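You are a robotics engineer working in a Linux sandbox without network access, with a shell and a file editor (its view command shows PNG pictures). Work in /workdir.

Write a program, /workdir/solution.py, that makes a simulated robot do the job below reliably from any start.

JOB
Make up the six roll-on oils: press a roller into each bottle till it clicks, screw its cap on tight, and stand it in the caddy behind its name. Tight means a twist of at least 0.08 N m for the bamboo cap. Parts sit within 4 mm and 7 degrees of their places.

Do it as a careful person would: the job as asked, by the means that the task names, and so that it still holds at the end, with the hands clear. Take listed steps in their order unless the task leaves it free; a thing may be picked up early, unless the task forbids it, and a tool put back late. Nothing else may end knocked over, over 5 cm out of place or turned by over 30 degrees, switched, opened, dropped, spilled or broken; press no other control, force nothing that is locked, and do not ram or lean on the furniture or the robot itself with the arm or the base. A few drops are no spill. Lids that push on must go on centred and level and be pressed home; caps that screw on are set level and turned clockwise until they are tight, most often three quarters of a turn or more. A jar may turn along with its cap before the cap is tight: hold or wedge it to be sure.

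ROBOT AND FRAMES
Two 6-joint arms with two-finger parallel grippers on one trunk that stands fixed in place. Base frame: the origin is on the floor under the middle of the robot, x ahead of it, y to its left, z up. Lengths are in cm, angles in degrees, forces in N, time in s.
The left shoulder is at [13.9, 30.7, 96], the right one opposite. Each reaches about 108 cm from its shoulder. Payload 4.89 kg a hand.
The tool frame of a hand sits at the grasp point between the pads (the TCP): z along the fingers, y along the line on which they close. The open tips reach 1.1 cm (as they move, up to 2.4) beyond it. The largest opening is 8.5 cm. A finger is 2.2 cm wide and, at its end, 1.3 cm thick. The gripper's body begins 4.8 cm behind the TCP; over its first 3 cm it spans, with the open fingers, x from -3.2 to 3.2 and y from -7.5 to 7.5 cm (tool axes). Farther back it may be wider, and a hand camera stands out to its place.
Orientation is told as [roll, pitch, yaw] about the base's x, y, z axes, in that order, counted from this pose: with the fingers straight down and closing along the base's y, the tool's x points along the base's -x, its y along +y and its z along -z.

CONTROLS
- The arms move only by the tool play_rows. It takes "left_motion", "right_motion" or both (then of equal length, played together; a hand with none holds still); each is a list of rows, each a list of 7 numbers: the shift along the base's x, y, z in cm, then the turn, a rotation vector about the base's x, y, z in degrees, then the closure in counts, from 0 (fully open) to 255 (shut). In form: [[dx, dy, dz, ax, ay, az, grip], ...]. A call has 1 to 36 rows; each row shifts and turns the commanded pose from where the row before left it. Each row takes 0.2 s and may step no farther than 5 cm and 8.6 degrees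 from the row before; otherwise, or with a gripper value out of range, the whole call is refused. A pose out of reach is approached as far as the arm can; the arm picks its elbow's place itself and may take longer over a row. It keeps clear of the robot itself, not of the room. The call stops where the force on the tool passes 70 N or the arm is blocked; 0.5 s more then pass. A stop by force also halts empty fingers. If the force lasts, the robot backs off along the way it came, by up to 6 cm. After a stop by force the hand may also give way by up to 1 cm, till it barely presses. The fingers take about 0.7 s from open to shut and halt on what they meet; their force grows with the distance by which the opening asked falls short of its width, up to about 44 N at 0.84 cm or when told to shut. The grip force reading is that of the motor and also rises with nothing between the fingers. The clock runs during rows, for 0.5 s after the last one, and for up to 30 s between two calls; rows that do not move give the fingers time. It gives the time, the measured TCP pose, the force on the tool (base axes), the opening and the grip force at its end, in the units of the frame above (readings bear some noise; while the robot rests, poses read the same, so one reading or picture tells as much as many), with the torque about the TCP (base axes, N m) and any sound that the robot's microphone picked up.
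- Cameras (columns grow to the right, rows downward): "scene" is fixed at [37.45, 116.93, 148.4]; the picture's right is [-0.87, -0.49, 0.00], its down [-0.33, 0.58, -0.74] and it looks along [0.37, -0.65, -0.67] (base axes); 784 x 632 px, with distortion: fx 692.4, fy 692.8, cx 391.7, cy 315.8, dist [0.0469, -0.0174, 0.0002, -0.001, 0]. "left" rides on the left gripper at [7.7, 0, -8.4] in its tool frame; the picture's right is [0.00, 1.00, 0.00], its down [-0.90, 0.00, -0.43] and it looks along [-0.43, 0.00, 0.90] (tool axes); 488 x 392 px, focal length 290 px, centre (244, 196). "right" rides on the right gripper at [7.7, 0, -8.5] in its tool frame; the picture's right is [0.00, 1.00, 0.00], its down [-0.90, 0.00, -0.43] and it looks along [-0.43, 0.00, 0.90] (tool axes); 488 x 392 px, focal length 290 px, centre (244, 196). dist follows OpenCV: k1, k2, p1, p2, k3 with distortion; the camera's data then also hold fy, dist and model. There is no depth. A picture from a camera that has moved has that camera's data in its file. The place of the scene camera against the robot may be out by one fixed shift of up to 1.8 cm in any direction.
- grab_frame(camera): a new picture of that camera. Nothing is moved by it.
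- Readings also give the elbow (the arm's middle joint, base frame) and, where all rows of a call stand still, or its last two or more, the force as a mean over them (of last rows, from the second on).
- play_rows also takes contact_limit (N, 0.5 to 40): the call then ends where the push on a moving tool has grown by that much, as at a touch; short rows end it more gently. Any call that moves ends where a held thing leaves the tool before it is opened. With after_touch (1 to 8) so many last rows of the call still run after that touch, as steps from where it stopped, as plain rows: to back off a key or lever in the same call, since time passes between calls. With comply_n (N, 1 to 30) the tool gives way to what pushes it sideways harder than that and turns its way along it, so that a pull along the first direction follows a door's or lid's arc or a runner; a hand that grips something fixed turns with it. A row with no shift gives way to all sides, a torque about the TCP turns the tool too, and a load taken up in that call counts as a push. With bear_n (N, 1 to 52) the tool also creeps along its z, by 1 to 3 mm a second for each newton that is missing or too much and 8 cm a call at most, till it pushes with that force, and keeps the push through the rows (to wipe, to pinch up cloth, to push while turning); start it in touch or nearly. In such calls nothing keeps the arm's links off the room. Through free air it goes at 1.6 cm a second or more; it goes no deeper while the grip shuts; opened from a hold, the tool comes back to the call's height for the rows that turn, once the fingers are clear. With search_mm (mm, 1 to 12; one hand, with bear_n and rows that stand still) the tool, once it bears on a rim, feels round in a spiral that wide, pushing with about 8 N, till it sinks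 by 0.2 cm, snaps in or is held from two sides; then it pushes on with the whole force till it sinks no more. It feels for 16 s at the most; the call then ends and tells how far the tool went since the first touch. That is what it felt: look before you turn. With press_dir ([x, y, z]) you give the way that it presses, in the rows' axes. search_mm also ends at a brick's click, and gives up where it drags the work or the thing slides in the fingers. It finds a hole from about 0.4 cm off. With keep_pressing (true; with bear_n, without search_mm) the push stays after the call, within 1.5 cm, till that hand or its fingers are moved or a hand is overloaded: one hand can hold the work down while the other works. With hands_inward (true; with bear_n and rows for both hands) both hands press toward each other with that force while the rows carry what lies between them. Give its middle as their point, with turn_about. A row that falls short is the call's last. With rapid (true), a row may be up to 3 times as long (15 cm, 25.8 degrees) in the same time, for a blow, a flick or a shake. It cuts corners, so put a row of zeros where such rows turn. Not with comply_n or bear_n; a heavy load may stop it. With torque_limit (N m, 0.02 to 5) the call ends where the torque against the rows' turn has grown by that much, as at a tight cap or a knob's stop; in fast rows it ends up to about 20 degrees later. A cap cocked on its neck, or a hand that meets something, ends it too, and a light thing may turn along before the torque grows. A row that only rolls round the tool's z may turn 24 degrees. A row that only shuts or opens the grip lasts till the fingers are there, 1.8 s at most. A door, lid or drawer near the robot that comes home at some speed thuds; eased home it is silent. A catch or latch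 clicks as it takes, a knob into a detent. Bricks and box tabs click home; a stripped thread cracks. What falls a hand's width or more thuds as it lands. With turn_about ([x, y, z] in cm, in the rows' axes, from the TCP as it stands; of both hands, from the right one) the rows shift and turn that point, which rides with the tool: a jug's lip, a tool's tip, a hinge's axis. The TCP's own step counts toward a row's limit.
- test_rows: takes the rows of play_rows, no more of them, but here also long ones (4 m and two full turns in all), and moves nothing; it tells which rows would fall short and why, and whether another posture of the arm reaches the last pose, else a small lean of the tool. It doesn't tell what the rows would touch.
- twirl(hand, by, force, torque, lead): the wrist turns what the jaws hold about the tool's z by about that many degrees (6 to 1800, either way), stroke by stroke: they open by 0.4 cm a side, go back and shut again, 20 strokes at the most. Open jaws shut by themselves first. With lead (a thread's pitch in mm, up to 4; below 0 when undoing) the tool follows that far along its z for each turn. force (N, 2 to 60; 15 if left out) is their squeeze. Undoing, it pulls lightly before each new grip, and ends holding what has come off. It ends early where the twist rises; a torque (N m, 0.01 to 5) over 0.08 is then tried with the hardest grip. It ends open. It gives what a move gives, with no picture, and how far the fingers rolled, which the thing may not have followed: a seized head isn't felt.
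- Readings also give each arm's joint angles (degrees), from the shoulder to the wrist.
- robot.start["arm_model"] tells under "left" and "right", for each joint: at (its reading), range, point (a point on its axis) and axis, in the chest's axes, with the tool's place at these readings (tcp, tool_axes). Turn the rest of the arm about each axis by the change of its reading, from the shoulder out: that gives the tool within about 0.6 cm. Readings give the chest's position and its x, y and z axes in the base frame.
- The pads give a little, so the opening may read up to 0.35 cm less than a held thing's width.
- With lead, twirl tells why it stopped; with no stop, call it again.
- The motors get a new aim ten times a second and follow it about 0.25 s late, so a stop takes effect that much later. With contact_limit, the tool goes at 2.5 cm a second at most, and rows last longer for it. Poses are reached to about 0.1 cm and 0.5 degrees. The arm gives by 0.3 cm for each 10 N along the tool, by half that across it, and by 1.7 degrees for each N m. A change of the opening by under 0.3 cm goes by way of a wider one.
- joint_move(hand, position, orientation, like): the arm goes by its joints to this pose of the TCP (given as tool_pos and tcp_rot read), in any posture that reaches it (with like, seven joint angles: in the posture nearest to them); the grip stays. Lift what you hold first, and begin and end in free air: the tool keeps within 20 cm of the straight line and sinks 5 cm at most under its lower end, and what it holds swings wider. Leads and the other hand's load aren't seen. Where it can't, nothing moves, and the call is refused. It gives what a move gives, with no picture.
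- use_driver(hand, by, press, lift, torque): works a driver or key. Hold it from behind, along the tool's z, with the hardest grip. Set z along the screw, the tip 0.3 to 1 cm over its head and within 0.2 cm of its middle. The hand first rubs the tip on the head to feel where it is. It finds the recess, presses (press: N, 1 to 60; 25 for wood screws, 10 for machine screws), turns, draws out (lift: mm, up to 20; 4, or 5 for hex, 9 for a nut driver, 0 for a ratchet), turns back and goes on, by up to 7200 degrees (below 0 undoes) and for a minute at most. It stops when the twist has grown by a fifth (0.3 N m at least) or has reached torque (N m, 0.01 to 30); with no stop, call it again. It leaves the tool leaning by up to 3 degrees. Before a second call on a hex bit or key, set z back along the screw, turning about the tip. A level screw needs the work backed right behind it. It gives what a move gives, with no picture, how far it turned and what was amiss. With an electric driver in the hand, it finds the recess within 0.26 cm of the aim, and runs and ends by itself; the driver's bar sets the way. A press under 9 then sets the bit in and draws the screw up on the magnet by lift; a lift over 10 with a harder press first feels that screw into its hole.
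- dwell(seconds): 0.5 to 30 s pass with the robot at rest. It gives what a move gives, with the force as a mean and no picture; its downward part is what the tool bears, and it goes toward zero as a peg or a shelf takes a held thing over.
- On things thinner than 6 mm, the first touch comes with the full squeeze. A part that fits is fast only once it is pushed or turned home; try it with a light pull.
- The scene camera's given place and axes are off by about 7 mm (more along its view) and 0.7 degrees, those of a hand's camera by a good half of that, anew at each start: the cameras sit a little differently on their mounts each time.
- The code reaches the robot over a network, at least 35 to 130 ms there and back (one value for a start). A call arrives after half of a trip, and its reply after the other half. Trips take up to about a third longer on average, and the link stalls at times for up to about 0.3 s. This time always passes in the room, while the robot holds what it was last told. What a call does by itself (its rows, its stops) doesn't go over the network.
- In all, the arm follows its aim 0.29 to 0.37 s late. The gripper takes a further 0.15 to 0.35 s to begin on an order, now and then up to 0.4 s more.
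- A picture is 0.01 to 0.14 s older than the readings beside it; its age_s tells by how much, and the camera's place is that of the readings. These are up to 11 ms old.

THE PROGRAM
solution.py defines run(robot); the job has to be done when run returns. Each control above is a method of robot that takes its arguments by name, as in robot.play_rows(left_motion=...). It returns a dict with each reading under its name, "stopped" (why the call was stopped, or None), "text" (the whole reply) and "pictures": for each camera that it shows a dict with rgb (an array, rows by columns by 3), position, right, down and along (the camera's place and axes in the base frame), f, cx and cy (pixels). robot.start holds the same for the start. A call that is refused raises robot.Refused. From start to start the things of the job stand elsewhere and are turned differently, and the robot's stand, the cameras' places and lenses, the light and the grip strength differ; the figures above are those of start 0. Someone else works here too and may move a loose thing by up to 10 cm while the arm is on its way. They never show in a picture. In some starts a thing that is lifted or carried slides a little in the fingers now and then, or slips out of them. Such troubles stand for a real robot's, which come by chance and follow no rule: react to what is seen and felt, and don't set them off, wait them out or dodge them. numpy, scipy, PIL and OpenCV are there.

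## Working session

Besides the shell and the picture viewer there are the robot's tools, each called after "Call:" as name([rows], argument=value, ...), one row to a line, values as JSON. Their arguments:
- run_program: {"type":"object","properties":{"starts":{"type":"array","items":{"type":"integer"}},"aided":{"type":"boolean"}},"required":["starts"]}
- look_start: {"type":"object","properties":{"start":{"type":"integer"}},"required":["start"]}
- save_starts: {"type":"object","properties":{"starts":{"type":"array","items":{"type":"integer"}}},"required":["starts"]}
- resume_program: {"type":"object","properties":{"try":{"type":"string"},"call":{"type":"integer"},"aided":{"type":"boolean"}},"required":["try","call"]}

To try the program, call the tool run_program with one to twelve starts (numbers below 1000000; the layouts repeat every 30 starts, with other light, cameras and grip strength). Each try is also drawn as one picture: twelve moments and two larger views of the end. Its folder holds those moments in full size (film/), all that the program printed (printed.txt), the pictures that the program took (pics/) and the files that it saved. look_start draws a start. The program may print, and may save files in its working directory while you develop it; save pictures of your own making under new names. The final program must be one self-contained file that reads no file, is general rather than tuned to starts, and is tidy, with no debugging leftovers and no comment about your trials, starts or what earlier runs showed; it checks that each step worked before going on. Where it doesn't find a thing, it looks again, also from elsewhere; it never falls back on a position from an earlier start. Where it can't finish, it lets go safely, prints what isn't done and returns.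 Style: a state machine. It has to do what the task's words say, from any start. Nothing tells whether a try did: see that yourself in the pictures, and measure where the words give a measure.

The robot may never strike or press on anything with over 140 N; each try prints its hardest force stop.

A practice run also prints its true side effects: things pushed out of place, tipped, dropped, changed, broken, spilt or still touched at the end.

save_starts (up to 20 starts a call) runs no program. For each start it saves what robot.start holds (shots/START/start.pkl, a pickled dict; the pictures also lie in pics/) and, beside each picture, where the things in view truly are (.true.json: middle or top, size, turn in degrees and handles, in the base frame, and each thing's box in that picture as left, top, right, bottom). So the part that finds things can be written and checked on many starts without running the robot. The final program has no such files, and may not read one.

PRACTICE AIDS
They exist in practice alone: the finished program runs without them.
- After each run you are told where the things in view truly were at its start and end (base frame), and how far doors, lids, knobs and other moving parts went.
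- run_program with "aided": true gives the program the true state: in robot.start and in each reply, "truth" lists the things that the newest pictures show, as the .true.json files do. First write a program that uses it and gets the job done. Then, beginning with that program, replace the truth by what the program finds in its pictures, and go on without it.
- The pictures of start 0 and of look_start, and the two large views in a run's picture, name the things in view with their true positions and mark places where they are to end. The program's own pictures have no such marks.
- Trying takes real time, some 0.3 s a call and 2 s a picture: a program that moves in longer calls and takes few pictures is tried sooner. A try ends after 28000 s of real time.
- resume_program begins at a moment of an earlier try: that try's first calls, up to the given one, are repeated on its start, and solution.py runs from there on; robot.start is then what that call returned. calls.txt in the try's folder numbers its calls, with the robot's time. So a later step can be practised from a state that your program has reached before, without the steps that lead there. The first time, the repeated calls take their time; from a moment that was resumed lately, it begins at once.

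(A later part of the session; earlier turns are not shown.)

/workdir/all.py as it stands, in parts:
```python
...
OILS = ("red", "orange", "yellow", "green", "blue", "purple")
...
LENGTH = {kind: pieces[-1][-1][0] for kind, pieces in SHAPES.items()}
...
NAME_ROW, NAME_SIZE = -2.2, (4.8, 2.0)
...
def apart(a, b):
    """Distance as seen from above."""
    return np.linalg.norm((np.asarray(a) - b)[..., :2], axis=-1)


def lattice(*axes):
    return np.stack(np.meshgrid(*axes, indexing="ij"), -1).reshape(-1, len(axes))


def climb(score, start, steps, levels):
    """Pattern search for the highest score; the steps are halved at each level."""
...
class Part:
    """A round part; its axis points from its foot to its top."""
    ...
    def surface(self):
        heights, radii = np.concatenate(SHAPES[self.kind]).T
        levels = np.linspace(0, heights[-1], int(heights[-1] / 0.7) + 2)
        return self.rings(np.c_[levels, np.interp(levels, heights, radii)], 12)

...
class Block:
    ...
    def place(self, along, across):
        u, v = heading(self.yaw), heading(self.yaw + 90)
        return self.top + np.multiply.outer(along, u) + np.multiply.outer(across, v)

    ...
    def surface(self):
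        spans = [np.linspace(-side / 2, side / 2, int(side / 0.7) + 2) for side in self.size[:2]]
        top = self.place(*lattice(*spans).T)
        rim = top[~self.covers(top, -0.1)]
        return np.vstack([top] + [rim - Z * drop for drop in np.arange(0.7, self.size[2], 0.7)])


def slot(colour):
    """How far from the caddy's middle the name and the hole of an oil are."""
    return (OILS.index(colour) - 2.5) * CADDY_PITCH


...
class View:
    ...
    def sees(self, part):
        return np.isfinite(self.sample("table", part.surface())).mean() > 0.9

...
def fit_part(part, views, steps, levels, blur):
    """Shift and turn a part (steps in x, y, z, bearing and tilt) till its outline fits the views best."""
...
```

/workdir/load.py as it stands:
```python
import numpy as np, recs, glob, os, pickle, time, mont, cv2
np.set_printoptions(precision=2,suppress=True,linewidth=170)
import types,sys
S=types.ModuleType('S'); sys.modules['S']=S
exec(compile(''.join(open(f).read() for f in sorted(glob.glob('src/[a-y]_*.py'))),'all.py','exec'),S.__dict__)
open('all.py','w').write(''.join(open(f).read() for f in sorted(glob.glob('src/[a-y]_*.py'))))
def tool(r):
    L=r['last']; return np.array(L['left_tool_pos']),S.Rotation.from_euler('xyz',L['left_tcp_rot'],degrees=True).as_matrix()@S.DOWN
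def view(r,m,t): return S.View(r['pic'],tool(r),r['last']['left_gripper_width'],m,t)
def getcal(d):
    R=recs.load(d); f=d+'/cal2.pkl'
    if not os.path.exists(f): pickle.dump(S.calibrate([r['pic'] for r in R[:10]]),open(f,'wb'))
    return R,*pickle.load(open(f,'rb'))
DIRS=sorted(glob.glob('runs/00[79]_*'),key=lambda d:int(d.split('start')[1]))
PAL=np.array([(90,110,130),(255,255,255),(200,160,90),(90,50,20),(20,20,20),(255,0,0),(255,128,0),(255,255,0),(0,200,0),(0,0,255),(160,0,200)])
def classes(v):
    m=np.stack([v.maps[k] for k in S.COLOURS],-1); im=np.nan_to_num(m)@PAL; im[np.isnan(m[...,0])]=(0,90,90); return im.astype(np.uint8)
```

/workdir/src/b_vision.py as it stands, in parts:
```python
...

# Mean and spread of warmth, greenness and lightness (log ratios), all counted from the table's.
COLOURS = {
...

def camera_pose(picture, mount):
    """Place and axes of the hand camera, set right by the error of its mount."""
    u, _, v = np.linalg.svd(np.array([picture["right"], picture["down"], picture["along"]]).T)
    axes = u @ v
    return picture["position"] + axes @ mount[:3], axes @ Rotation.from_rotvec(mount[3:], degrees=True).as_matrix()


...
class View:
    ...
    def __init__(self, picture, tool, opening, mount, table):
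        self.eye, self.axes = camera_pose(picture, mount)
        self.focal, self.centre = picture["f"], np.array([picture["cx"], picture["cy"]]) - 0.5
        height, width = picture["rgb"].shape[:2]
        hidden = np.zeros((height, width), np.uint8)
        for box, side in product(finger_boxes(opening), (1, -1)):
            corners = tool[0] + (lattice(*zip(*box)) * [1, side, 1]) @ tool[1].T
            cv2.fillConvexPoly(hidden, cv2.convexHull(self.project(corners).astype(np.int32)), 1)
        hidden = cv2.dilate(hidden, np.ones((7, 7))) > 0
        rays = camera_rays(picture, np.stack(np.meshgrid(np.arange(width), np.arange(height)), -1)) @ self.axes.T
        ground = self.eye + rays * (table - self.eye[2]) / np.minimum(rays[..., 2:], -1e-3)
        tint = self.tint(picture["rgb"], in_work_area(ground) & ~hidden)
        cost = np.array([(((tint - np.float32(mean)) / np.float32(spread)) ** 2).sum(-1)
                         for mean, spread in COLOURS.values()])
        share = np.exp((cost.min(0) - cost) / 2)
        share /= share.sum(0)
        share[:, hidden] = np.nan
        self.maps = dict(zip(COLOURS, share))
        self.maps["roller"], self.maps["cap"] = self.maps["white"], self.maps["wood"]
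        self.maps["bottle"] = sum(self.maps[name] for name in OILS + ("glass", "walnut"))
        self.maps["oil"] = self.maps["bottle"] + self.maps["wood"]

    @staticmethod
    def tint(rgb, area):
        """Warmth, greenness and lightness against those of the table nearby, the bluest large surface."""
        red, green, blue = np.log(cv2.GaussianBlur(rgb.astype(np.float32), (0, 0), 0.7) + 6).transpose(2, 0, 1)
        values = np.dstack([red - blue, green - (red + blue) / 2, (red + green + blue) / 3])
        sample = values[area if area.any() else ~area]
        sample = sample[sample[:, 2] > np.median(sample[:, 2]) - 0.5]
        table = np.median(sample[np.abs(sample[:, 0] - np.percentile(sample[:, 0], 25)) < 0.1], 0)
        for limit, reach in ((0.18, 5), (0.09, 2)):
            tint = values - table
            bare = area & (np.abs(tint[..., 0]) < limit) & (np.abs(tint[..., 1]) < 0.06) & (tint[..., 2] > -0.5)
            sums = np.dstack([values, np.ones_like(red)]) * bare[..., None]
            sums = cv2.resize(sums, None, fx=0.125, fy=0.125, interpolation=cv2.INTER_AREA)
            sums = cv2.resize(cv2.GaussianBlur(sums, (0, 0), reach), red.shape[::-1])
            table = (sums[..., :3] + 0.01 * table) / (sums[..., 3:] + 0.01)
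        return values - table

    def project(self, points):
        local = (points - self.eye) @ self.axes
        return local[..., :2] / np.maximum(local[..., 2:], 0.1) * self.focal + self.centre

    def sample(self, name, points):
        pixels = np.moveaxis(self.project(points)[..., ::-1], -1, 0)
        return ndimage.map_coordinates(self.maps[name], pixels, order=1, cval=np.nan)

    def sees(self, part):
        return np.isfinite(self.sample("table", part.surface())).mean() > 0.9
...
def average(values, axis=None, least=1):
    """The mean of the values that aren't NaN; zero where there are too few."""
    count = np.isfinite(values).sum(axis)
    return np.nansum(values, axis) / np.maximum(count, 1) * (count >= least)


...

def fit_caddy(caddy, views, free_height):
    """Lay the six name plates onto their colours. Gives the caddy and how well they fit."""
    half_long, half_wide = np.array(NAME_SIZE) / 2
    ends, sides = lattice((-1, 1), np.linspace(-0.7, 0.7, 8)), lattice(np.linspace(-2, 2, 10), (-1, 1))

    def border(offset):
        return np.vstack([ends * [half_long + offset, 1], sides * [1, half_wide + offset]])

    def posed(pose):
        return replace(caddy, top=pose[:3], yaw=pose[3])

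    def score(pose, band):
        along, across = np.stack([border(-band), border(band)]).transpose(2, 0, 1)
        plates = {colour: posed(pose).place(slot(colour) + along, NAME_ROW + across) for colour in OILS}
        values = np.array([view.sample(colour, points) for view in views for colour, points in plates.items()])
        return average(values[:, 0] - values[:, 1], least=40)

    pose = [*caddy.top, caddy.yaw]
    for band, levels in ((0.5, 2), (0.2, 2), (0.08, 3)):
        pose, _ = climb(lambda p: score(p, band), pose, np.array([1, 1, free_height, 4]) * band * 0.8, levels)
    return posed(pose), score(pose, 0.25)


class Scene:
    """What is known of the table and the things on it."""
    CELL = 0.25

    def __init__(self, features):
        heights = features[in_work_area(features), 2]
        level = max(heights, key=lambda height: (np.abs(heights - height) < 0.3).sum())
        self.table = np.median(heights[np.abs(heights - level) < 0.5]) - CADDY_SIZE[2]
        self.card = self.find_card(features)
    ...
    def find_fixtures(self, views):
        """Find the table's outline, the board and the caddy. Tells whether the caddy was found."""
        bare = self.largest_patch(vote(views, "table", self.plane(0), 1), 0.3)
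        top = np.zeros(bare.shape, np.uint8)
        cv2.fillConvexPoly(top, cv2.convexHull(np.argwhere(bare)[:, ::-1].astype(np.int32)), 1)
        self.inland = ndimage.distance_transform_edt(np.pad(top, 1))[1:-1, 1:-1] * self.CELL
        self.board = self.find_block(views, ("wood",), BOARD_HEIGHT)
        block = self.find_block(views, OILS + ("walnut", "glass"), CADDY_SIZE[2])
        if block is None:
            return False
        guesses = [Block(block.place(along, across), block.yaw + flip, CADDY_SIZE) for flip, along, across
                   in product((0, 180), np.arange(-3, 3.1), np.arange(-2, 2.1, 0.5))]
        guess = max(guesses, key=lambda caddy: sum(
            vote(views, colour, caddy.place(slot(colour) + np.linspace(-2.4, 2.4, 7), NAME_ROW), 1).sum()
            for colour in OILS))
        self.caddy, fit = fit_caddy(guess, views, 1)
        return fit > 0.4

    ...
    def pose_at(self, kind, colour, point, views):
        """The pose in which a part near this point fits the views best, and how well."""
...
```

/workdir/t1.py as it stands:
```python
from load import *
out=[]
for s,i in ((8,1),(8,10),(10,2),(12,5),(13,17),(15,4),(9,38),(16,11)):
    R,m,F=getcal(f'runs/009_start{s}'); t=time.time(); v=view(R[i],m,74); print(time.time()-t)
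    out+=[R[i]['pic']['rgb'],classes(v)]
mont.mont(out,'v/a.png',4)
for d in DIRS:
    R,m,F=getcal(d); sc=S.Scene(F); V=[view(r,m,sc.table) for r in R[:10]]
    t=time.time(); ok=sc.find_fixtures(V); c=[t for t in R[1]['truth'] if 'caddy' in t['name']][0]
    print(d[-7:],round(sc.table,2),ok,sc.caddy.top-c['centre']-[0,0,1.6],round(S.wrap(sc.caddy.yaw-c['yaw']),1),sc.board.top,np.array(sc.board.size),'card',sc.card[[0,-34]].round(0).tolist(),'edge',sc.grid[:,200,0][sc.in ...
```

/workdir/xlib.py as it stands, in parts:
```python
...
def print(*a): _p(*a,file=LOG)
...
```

View /workdir/v/a.png

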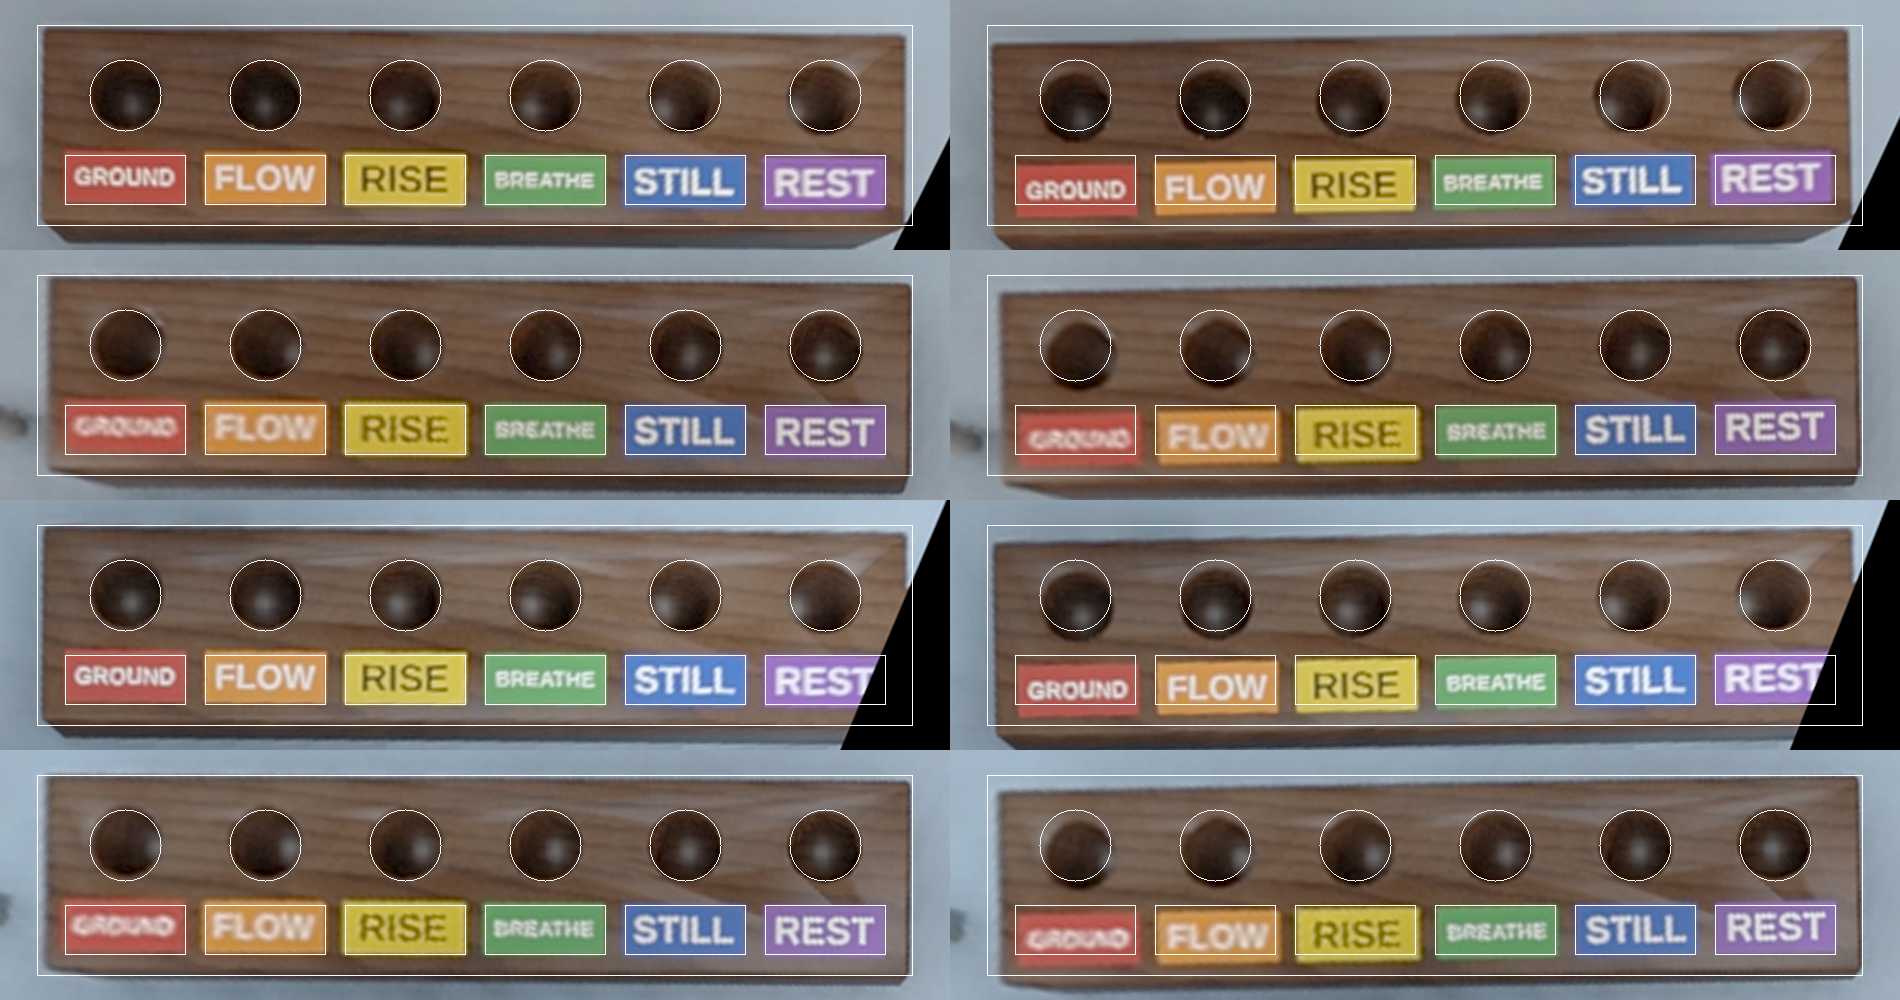

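```bash
cd /workdir && python - <<'E'
s=open('src/b_vision.py').read()
a=s.index('def fit_caddy'); b=s.index('class Scene')
s=s[:a]+'''def fit_caddy(caddy, views, free_height):
    """Lay the six name plates onto their colours. Gives the caddy and how well they fit."""
    half_long, half_wide = np.array(NAME_SIZE) / 2
    ends, sides = lattice((-1, 1), np.linspace(-0.6, 0.6, 4)), lattice(np.linspace(-1.9, 1.9, 5), (-1, 1))
    offsets = np.linspace(-0.55, 0.55, 12)
    weights = -offsets * np.exp(-(offsets / 0.35) ** 2)
    weights /= weights[weights > 0].sum()
    along, across = np.array([np.vstack([ends * [half_long + offset, 1], sides * [1, half_wide + offset]])
                              for offset in offsets]).T

    def posed(pose):
        return replace(caddy, top=pose[:3], yaw=pose[3])

    def score(pose):
        plates = {colour: posed(pose).place(slot(colour) + along, NAME_ROW + across) for colour in OILS}
        return np.array([view.sample(colour, points) for view in views for colour, points in plates.items()]) @ weights

    pose = np.r_[caddy.top, caddy.yaw]
    seen = np.isfinite(score(pose))
    if seen.sum() < 30:
        return caddy, 0.0
    pose, fit = climb(lambda p: average(score(p)[seen]), pose, np.array([0.4, 0.4, 0.2 * free_height, 1.6]), 6)
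    return posed(pose), fit


'''+s[b:]
a=s.index('# Mean and spread'); b=s.index('def camera_pose')
s=s[:a]+'''# Mean and spread of red over green, green over blue and lightness: log ratios, counted from the table's.
COLOURS = {
    "table": ((0.0, 0.0, -0.1), (0.04, 0.04, 0.3)),
    "white": ((0.115, 0.115, -0.1), (0.05, 0.05, 0.45)),
    "wood": ((0.3, 0.56, -0.4), (0.07, 0.13, 0.6)),
    "walnut": ((0.48, 0.38, -0.9), (0.08, 0.08, 0.35)),
    "glass": ((0.23, 0.07, -1.5), (0.3, 0.18, 0.55)),
    "red": ((1.2, 0.18, -0.6), (0.25, 0.15, 0.5)),
    "orange": ((0.7, 1.0, -0.4), (0.14, 0.35, 0.6)),
    "yellow": ((0.3, 1.45, -0.4), (0.1, 0.33, 0.6)),
    "green": ((-0.5, 0.72, -0.6), (0.2, 0.2, 0.6)),
    "blue": ((-0.35, -0.55, -0.6), (0.16, 0.18, 0.6)),
    "purple": ((0.52, -0.62, -0.4), (0.18, 0.18, 0.6)),
}


'''+s[b:]
a=s.index('    @staticmethod\n    def tint'); b=s.index('    def project')
s=s[:a]+'''    @staticmethod
    def tint(rgb, area):
        """The colour of each pixel against that of the table nearby, which is the bluest large surface."""
        red, green, blue = np.log(cv2.GaussianBlur(rgb.astype(np.float32), (0, 0), 0.7) + 6).transpose(2, 0, 1)
        values = np.dstack([red - green, green - blue, (red + green + blue) / 3])
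        sample = values[area if area.any() else ~area]
        sample = sample[sample[:, 2] > np.median(sample[:, 2]) - 0.5]
        warmth = sample[:, 0] + sample[:, 1]
        table = np.median(sample[np.abs(warmth - np.percentile(warmth, 25)) < 0.1], 0)
        for limit, reach in ((0.1, 5), (0.06, 2)):
            tint = values - table
            bare = area & (np.abs(tint[..., :2]).max(-1) < limit) & (tint[..., 2] > -0.5)
            sums = np.dstack([values, np.ones_like(red)]) * bare[..., None]
            sums = cv2.resize(sums, None, fx=0.125, fy=0.125, interpolation=cv2.INTER_AREA)
            sums = cv2.resize(cv2.GaussianBlur(sums, (0, 0), reach), red.shape[::-1])
            table = (sums[..., :3] + 0.01 * table) / (sums[..., 3:] + 0.01)
        return values - table

'''+s[b:]
open('src/b_vision.py','w').write(s)
E
python t1.py | tail -16
cat > t3.py <<'E'
from load import *
import collections
# upright scores/errors at true places, in the survey
E=collections.defaultdict(list)
for d in DIRS[:8]:
    R,m,F=getcal(d); sc=S.Scene(F); V=[view(r,m,sc.table) for r in R[:10]]; sc.find_fixtures(V)
    T={}
    for r in R[:10]:
        for t in r['truth']: T[(t['name'],*t['centre'])]=t
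    t0=time.time()
    for t in T.values():
        k=[k for k in ('roller','cap','bottle') if k in t['name']]
        if not k: continue
        k=k[0]; c=np.array(t['centre'])
        p,s=sc.pose_at(k,'',c+[.2,-.2,0],V)
        E[k].append([*(p.middle-c),p.tilt,s])
        if p.tilt>1: print(d,k,c,p,s)
    print(d,len(T),time.time()-t0)
for k in E: e=np.array(E[k]); print(k,len(e),e.mean(0),e.std(0),np.abs(e).max(0),np.sort(e[:,4])[:8])
E
python t3.py
```

```text
_start1 73.95 True [-0.    0.02  0.  ] -0.5 [75.38 80.38 75.75] [13.75  9.25  1.8 ] card [[105.0, 22.0, 74.0], [109.0, 69.0, 74.0]] edge 59.5 3.1
_start2 74.01 False [ 1.17 -0.36  0.03] -1.4 [75.37 80.25 75.81] [14.    9.25  1.8 ] card [[106.0, 25.0, 74.0], [107.0, 72.0, 74.0]] edge 59.5 3.1
_start3 73.94 True [-0.08  0.07 -0.02] 0.1 [75.38 80.25 75.74] [14.    9.25  1.8 ] card [[104.0, 23.0, 74.0], [106.0, 71.0, 74.0]] edge 59.5 2.8
_start4 73.8 True [ 0.08 -0.03 -0.12] -0.0 [75.5  80.25 75.6 ] [14.   9.   1.8] card [[106.0, 36.0, 74.0], [103.0, 83.0, 74.0]] edge 59.5 2.5
_start5 74.08 True [ 0.01 -0.06  0.11] 0.1 [75.94 75.84 75.88] [14.2   9.14  1.8 ] card [[100.0, 36.0, 74.0], [103.0, 83.0, 74.0]] edge 59.5 2.6
_start6 73.95 True [ 0.07  0.11 -0.03] -0.2 [75.38 80.25 75.75] [14.    9.25  1.8 ] card [[100.0, 24.0, 74.0], [103.0, 70.0, 74.0]] edge 59.75 3.0
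_start7 73.88 True [-0.03  0.01 -0.07] 0.6 [75.38 80.25 75.68] [14.    9.25  1.8 ] card [[103.0, 38.0, 74.0], [102.0, 86.0, 74.0]] edge 59.5 2.8
_start8 73.89 True [-0.01  0.07 -0.08] 0.5 [75.38 80.25 75.69] [14.    9.25  1.8 ] card [[99.0, 19.0, 74.0], [105.0, 67.0, 74.0]] edge 59.5 2.0
_start9 74.06 True [-0.01  0.01  0.09] 0.3 [75.5  80.38 75.86] [13.75  9.    1.8 ] card [[104.0, 18.0, 74.0], [108.0, 67.0, 74.0]] edge 59.75 2.8
start10 74.12 True [-0.07  0.04  0.16] -0.1 [75.38 80.25 75.92] [14.    9.25  1.8 ] card [[103.0, 30.0, 74.0], [107.0, 78.0, 74.0]] edge 59.5 2.9
start11 73.99 False [ 1.2  -0.   -0.01] -0.1 [75.38 80.25 75.79] [14.    9.25  1.8 ] card [[108.0, 33.0, 74.0], [100.0, 80.0, 74.0]] edge 59.5 2.9
start12 73.99 True [0.05 0.03 0.03] -0.4 [75.38 80.25 75.79] [14.    9.25  1.8 ] card [[105.0, 32.0, 74.0], [103.0, 80.0, 74.0]] edge 59.5 2.5
start13 73.97 True [-0.05  0.11  0.03] 0.4 [75.38 80.38 75.77] [13.75  9.25  1.8 ] card [[99.0, 36.0, 74.0], [105.0, 84.0, 74.0]] edge 59.5 2.1
start14 74.0 True [-0.1   0.06  0.04] -0.1 [75.38 80.38 75.8 ] [13.75  9.25  1.8 ] card [[100.0, 25.0, 74.0], [101.0, 70.0, 74.0]] edge 59.5 2.4
start15 73.93 False [ 1.15 -0.36 -0.03] -0.0 [75.38 80.25 75.73] [14.    9.25  1.8 ] card [[104.0, 27.0, 74.0], [106.0, 75.0, 74.0]] edge 59.5 2.4
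start16 74.1 True [0.02 0.   0.11] 0.5 [75.38 80.38 75.9 ] [13.75  9.25  1.8 ] card [[104.0, 23.0, 74.0], [105.0, 70.0, 74.0]] edge 59.5 2.8
runs/007_start1 16 8.90894603729248
runs/007_start2 16 11.607207536697388
runs/007_start3 16 10.856139898300171
runs/007_start4 16 11.649917364120483
runs/007_start5 16 12.607238054275513
runs/007_start6 16 12.250856637954712
runs/009_start7 16 12.91470456123352
runs/009_start8 16 14.241761684417725
bottle 48 [ 0.03  0.01 -0.06  0.    0.54] [0.06 0.06 0.08 0.   0.07] [0.15 0.12 0.2  0.   0.67] [0.34 0.37 0.4  0.4  0.4  0.43 0.44 0.46]
roller 40 [ 0.04  0.01 -0.04  0.    0.7 ] [0.05 0.06 0.08 0.   0.06] [0.13 0.13 0.17 0.   0.78] [0.44 0.58 0.6  0.63 0.63 0.64 0.64 0.66]
cap 32 [ 0.04  0.01 -0.11  0.    0.48] [0.08 0.09 0.08 0.   0.06] [0.23 0.23 0.25 0.   0.64] [0.41 0.41 0.42 0.43 0.44 0.44 0.44 0.44]
```

View /workdir/v/a.png

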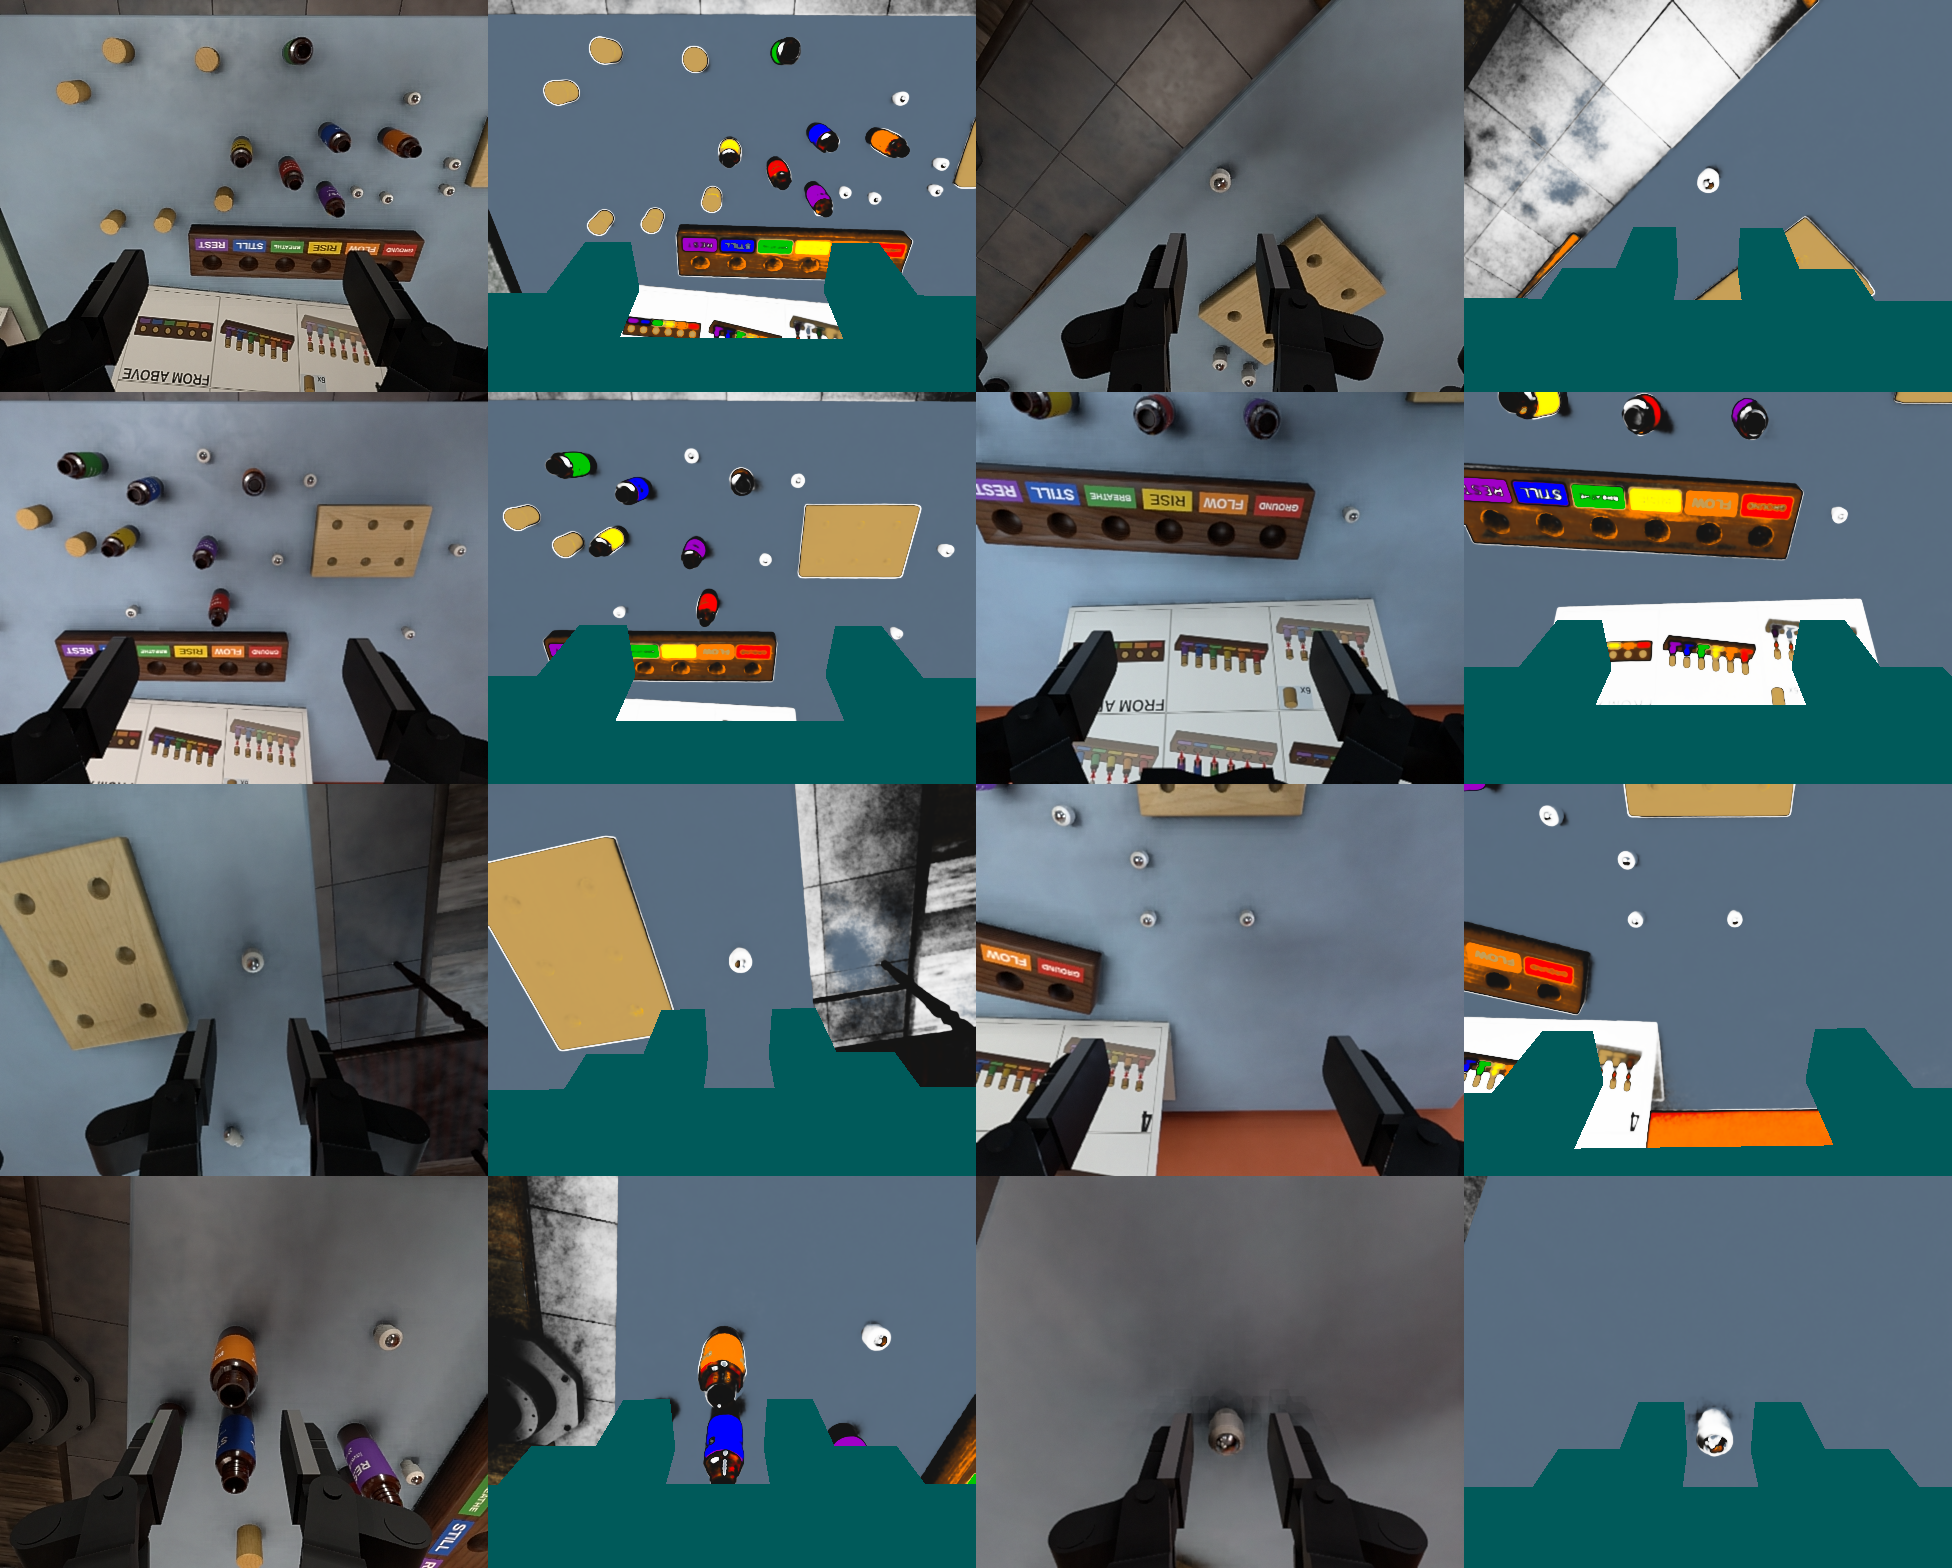

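```bash
cd /workdir && python - <<'E'
s=open('src/b_vision.py').read()
s=s.replace('''        cost = np.array([(((tint - np.float32(mean)) / np.float32(spread)) ** 2).sum(-1)
                         for mean, spread in COLOURS.values()])
''','''        cost = np.array([(((tint - mean) / spread) ** 2 + 2 * np.log(spread)).sum(-1)
                         for mean, spread in np.float32(list(COLOURS.values()))])
''')
s=s.replace('''        share[:, hidden] = np.nan
        self.maps = dict(zip(COLOURS, share))
        self.maps["roller"], self.maps["cap"] = self.maps["white"], self.maps["wood"]
        self.maps["bottle"] = sum(self.maps[name] for name in OILS + ("glass", "walnut"))
        self.maps["oil"] = self.maps["bottle"] + self.maps["wood"]
''','''        maps = dict(zip(COLOURS, share))
        maps["roller"] = maps["white"]
        maps["cap"] = cv2.dilate(maps["wood"], cv2.getStructuringElement(cv2.MORPH_CROSS, (3, 3)))
        maps["bottle"] = sum(maps[name] for name in OILS + ("glass", "walnut"))
        maps["oil"] = np.maximum(maps["bottle"], maps["cap"])
        self.maps = {name: np.where(hidden, np.nan, values) for name, values in maps.items()}
''')
a=s.index('def fit_caddy'); b=s.index('class Scene')
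s=s[:a]+'''def fit_caddy(caddy, views, free_height):
    """Lay the six name plates onto their colours. Gives the caddy and how well they fit."""
    half_long, half_wide = np.array(NAME_SIZE) / 2
    ends, sides = lattice((-1, 1), np.linspace(-0.6, 0.6, 4)), lattice(np.linspace(-1.9, 1.9, 5), (-1, 1))
    offsets = np.linspace(-0.88, 0.88, 18)
    along, across = np.array([np.vstack([ends * [half_long + offset, 1], sides * [1, half_wide + offset]])
                              for offset in offsets]).T

    def posed(pose):
        return replace(caddy, top=pose[:3], yaw=pose[3])

    def borders(pose):
        plates = {colour: posed(pose).place(slot(colour) + along, NAME_ROW + across) for colour in OILS}
        return np.array([view.sample(colour, points) for view in views for colour, points in plates.items()])

    pose, fit = np.r_[caddy.top, caddy.yaw], 0.0
    for blur in (1.5, 0.35):
        weights = -np.sign(offsets) * np.exp(-(offsets / blur) ** 2) * np.minimum(np.abs(offsets), 0.3)
        weights /= weights[weights > 0].sum()
        seen = np.isfinite(borders(pose).sum(-1))
        pose, fit = climb(lambda p: average(borders(p)[seen] @ weights, least=30), pose,
                          np.array([0.3, 0.3, 0.15 * free_height, 1.2]) * blur, 4)
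    return posed(pose), fit


'''+s[b:]
s=s.replace('''caddy.place(slot(colour) + np.linspace(-2.4, 2.4, 7), NAME_ROW), 1).sum()
            for colour in OILS))''','''caddy.place(slot(colour) + plate[0], NAME_ROW + plate[1]), 1).sum()
            for colour in OILS))''')
s=s.replace('''        guess = max(guesses,''','''        plate = lattice(np.linspace(-2.2, 2.2, 5), (-0.8, 0.8)).T
        guess = max(guesses,''')
s=s.replace("return fit > 0.4","self.fit=fit\n        return fit > 0.4")
open('src/b_vision.py','w').write(s)
E
sed -i "s/round(sc.table,2),ok,/round(sc.table,2),round(sc.fit,2),/; s/,sc.board.top.*round(time/,round(time/" t1.py
python t1.py | tail -16; python t3.py | tail -3
```

```text
_start1 73.95 0.66 [-0.02  0.04  0.04] -0.4 4.1
_start2 74.01 0.66 [-0.    0.02  0.06] -0.4 3.8
_start3 73.94 0.76 [-0.07  0.06 -0.03] 0.1 3.9
_start4 73.8 0.72 [ 0.09 -0.02 -0.13] -0.0 4.0
_start5 74.08 0.71 [ 0.02 -0.06  0.11] 0.1 4.2
_start6 73.95 0.66 [ 0.07  0.1  -0.01] -0.3 3.7
_start7 73.88 0.64 [-0.03 -0.01 -0.08] 0.6 3.9
_start8 73.89 0.72 [-0.02  0.08 -0.07] 0.4 3.6
_start9 74.06 0.76 [-0.02  0.02  0.09] 0.3 3.6
start10 74.12 0.68 [-0.07  0.03  0.16] -0.2 3.7
start11 73.99 0.65 [-0.07 -0.02  0.04] 0.1 3.7
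start12 73.99 0.67 [0.07 0.03 0.01] -0.5 3.4
start13 73.97 0.7 [-0.05  0.12  0.03] 0.5 2.8
start14 74.0 0.66 [-0.1   0.07  0.04] -0.1 3.4
start15 73.93 0.63 [-0.03  0.04 -0.02] 0.5 3.1
start16 74.1 0.66 [ 0.03 -0.01  0.1 ] 0.5 3.3
bottle 48 [ 0.01  0.   -0.06  0.    0.42] [0.07 0.11 0.08 0.   0.08] [0.2  0.3  0.2  0.   0.56] [0.25 0.26 0.27 0.29 0.29 0.3  0.3  0.33]
roller 40 [ 0.04  0.01 -0.04  0.    0.73] [0.05 0.06 0.08 0.   0.07] [0.13 0.12 0.17 0.   0.82] [0.55 0.55 0.59 0.63 0.64 0.65 0.66 0.69]
cap 32 [ 0.03 -0.01 -0.11  0.    0.81] [0.06 0.06 0.08 0.   0.04] [0.15 0.15 0.25 0.   0.89] [0.71 0.74 0.76 0.78 0.78 0.78 0.78 0.78]
```

```bash
cd /workdir && cat > t4.py <<'E'
from load import *
import collections
cross=cv2.getStructuringElement(cv2.MORPH_CROSS,(3,3))
def dil(a): return np.where(np.isnan(a),np.nan,cv2.dilate(np.nan_to_num(a),cross))
def ero(a): return 1-dil(1-a)
VAR={'base':lambda m:m['bottle'],'dil':lambda m:dil(m['bottle']),'nt':lambda m:1-m['table'],'nt.5':lambda m:1-m['table']-.5*m['white'],'ero':lambda m:ero(1-m['table'])}
E=collections.defaultdict(list); D=[]
for d in DIRS:
    R,m,F=getcal(d)
    for r in R:
        if r['tag'] in('over bottle','over cap','over roller'):
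            v=view(r,m,74); base=dict(v.maps)
            for t in r['truth']:
                k=r['tag'].split()[1]; c=np.array(t['centre'])
                if k in t['name'] and t['tilt']==0 and S.apart(c,tool(r)[0])<10:
                    c[2]=round(t['foot_top_z'][0])+S.LENGTH[k]/2
                    p=S.Part(k,c,S.Z)
                    if not v.sees(p): continue
                    for name,f in (VAR if k=='bottle' else {'':lambda m:m[k]}).items():
                        v.maps[k]=f(base)
                        for blur in (.15,.25):
                            q,s=S.fit_part(p,[v],(.1,.1,0,0,0),3,blur); E[k,name,blur].append([*(tool(r)[1].T@(q.middle-c))[:2],s])
for k in sorted(E): e=np.array(E[k]); print(k,len(e),e.mean(0),e.std(0),np.abs(e).max(0),np.sort(e[:,2])[:4])
E
python t4.py
```

```text
('bottle', 'base', 0.15) 70 [ 0.06 -0.    0.44] [0.11 0.07 0.08] [0.3  0.2  0.57] [0.29 0.31 0.31 0.31]
('bottle', 'base', 0.25) 70 [0.06 0.   0.52] [0.11 0.08 0.07] [0.3  0.22 0.66] [0.37 0.38 0.39 0.39]
('bottle', 'dil', 0.15) 70 [ 0.04 -0.    0.51] [0.1  0.07 0.06] [0.26 0.18 0.65] [0.36 0.4  0.4  0.41]
('bottle', 'dil', 0.25) 70 [0.04 0.   0.61] [0.09 0.07 0.06] [0.26 0.21 0.74] [0.46 0.47 0.49 0.49]
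('bottle', 'ero', 0.15) 70 [0.03 0.01 0.46] [0.14 0.08 0.07] [0.34 0.25 0.61] [0.3  0.33 0.34 0.35]
('bottle', 'ero', 0.25) 70 [0.04 0.01 0.56] [0.14 0.08 0.06] [0.4  0.25 0.69] [0.43 0.43 0.44 0.44]
('bottle', 'nt', 0.15) 70 [0.04 0.01 0.54] [0.11 0.07 0.08] [0.32 0.18 0.74] [0.33 0.34 0.39 0.42]
('bottle', 'nt', 0.25) 70 [0.04 0.01 0.64] [0.11 0.07 0.07] [0.32 0.18 0.82] [0.4  0.42 0.52 0.53]
('bottle', 'nt.5', 0.15) 70 [0.06 0.01 0.49] [0.11 0.07 0.05] [0.32 0.2  0.59] [0.34 0.35 0.37 0.4 ]
('bottle', 'nt.5', 0.25) 70 [0.06 0.01 0.59] [0.11 0.07 0.05] [0.29 0.2  0.68] [0.41 0.44 0.47 0.49]
('cap', '', 0.15) 55 [ 0.01 -0.01  0.81] [0.06 0.06 0.06] [0.15 0.17 0.92] [0.65 0.69 0.71 0.71]
('cap', '', 0.25) 55 [ 0.01 -0.01  0.86] [0.06 0.06 0.05] [0.15 0.17 0.94] [0.7  0.74 0.74 0.77]
('roller', '', 0.15) 48 [-0.04 -0.01  0.78] [0.07 0.05 0.1 ] [0.17 0.13 0.89] [0.55 0.57 0.59 0.61]
('roller', '', 0.25) 48 [-0.04 -0.01  0.83] [0.07 0.06 0.08] [0.17 0.13 0.92] [0.59 0.62 0.65 0.69]
```

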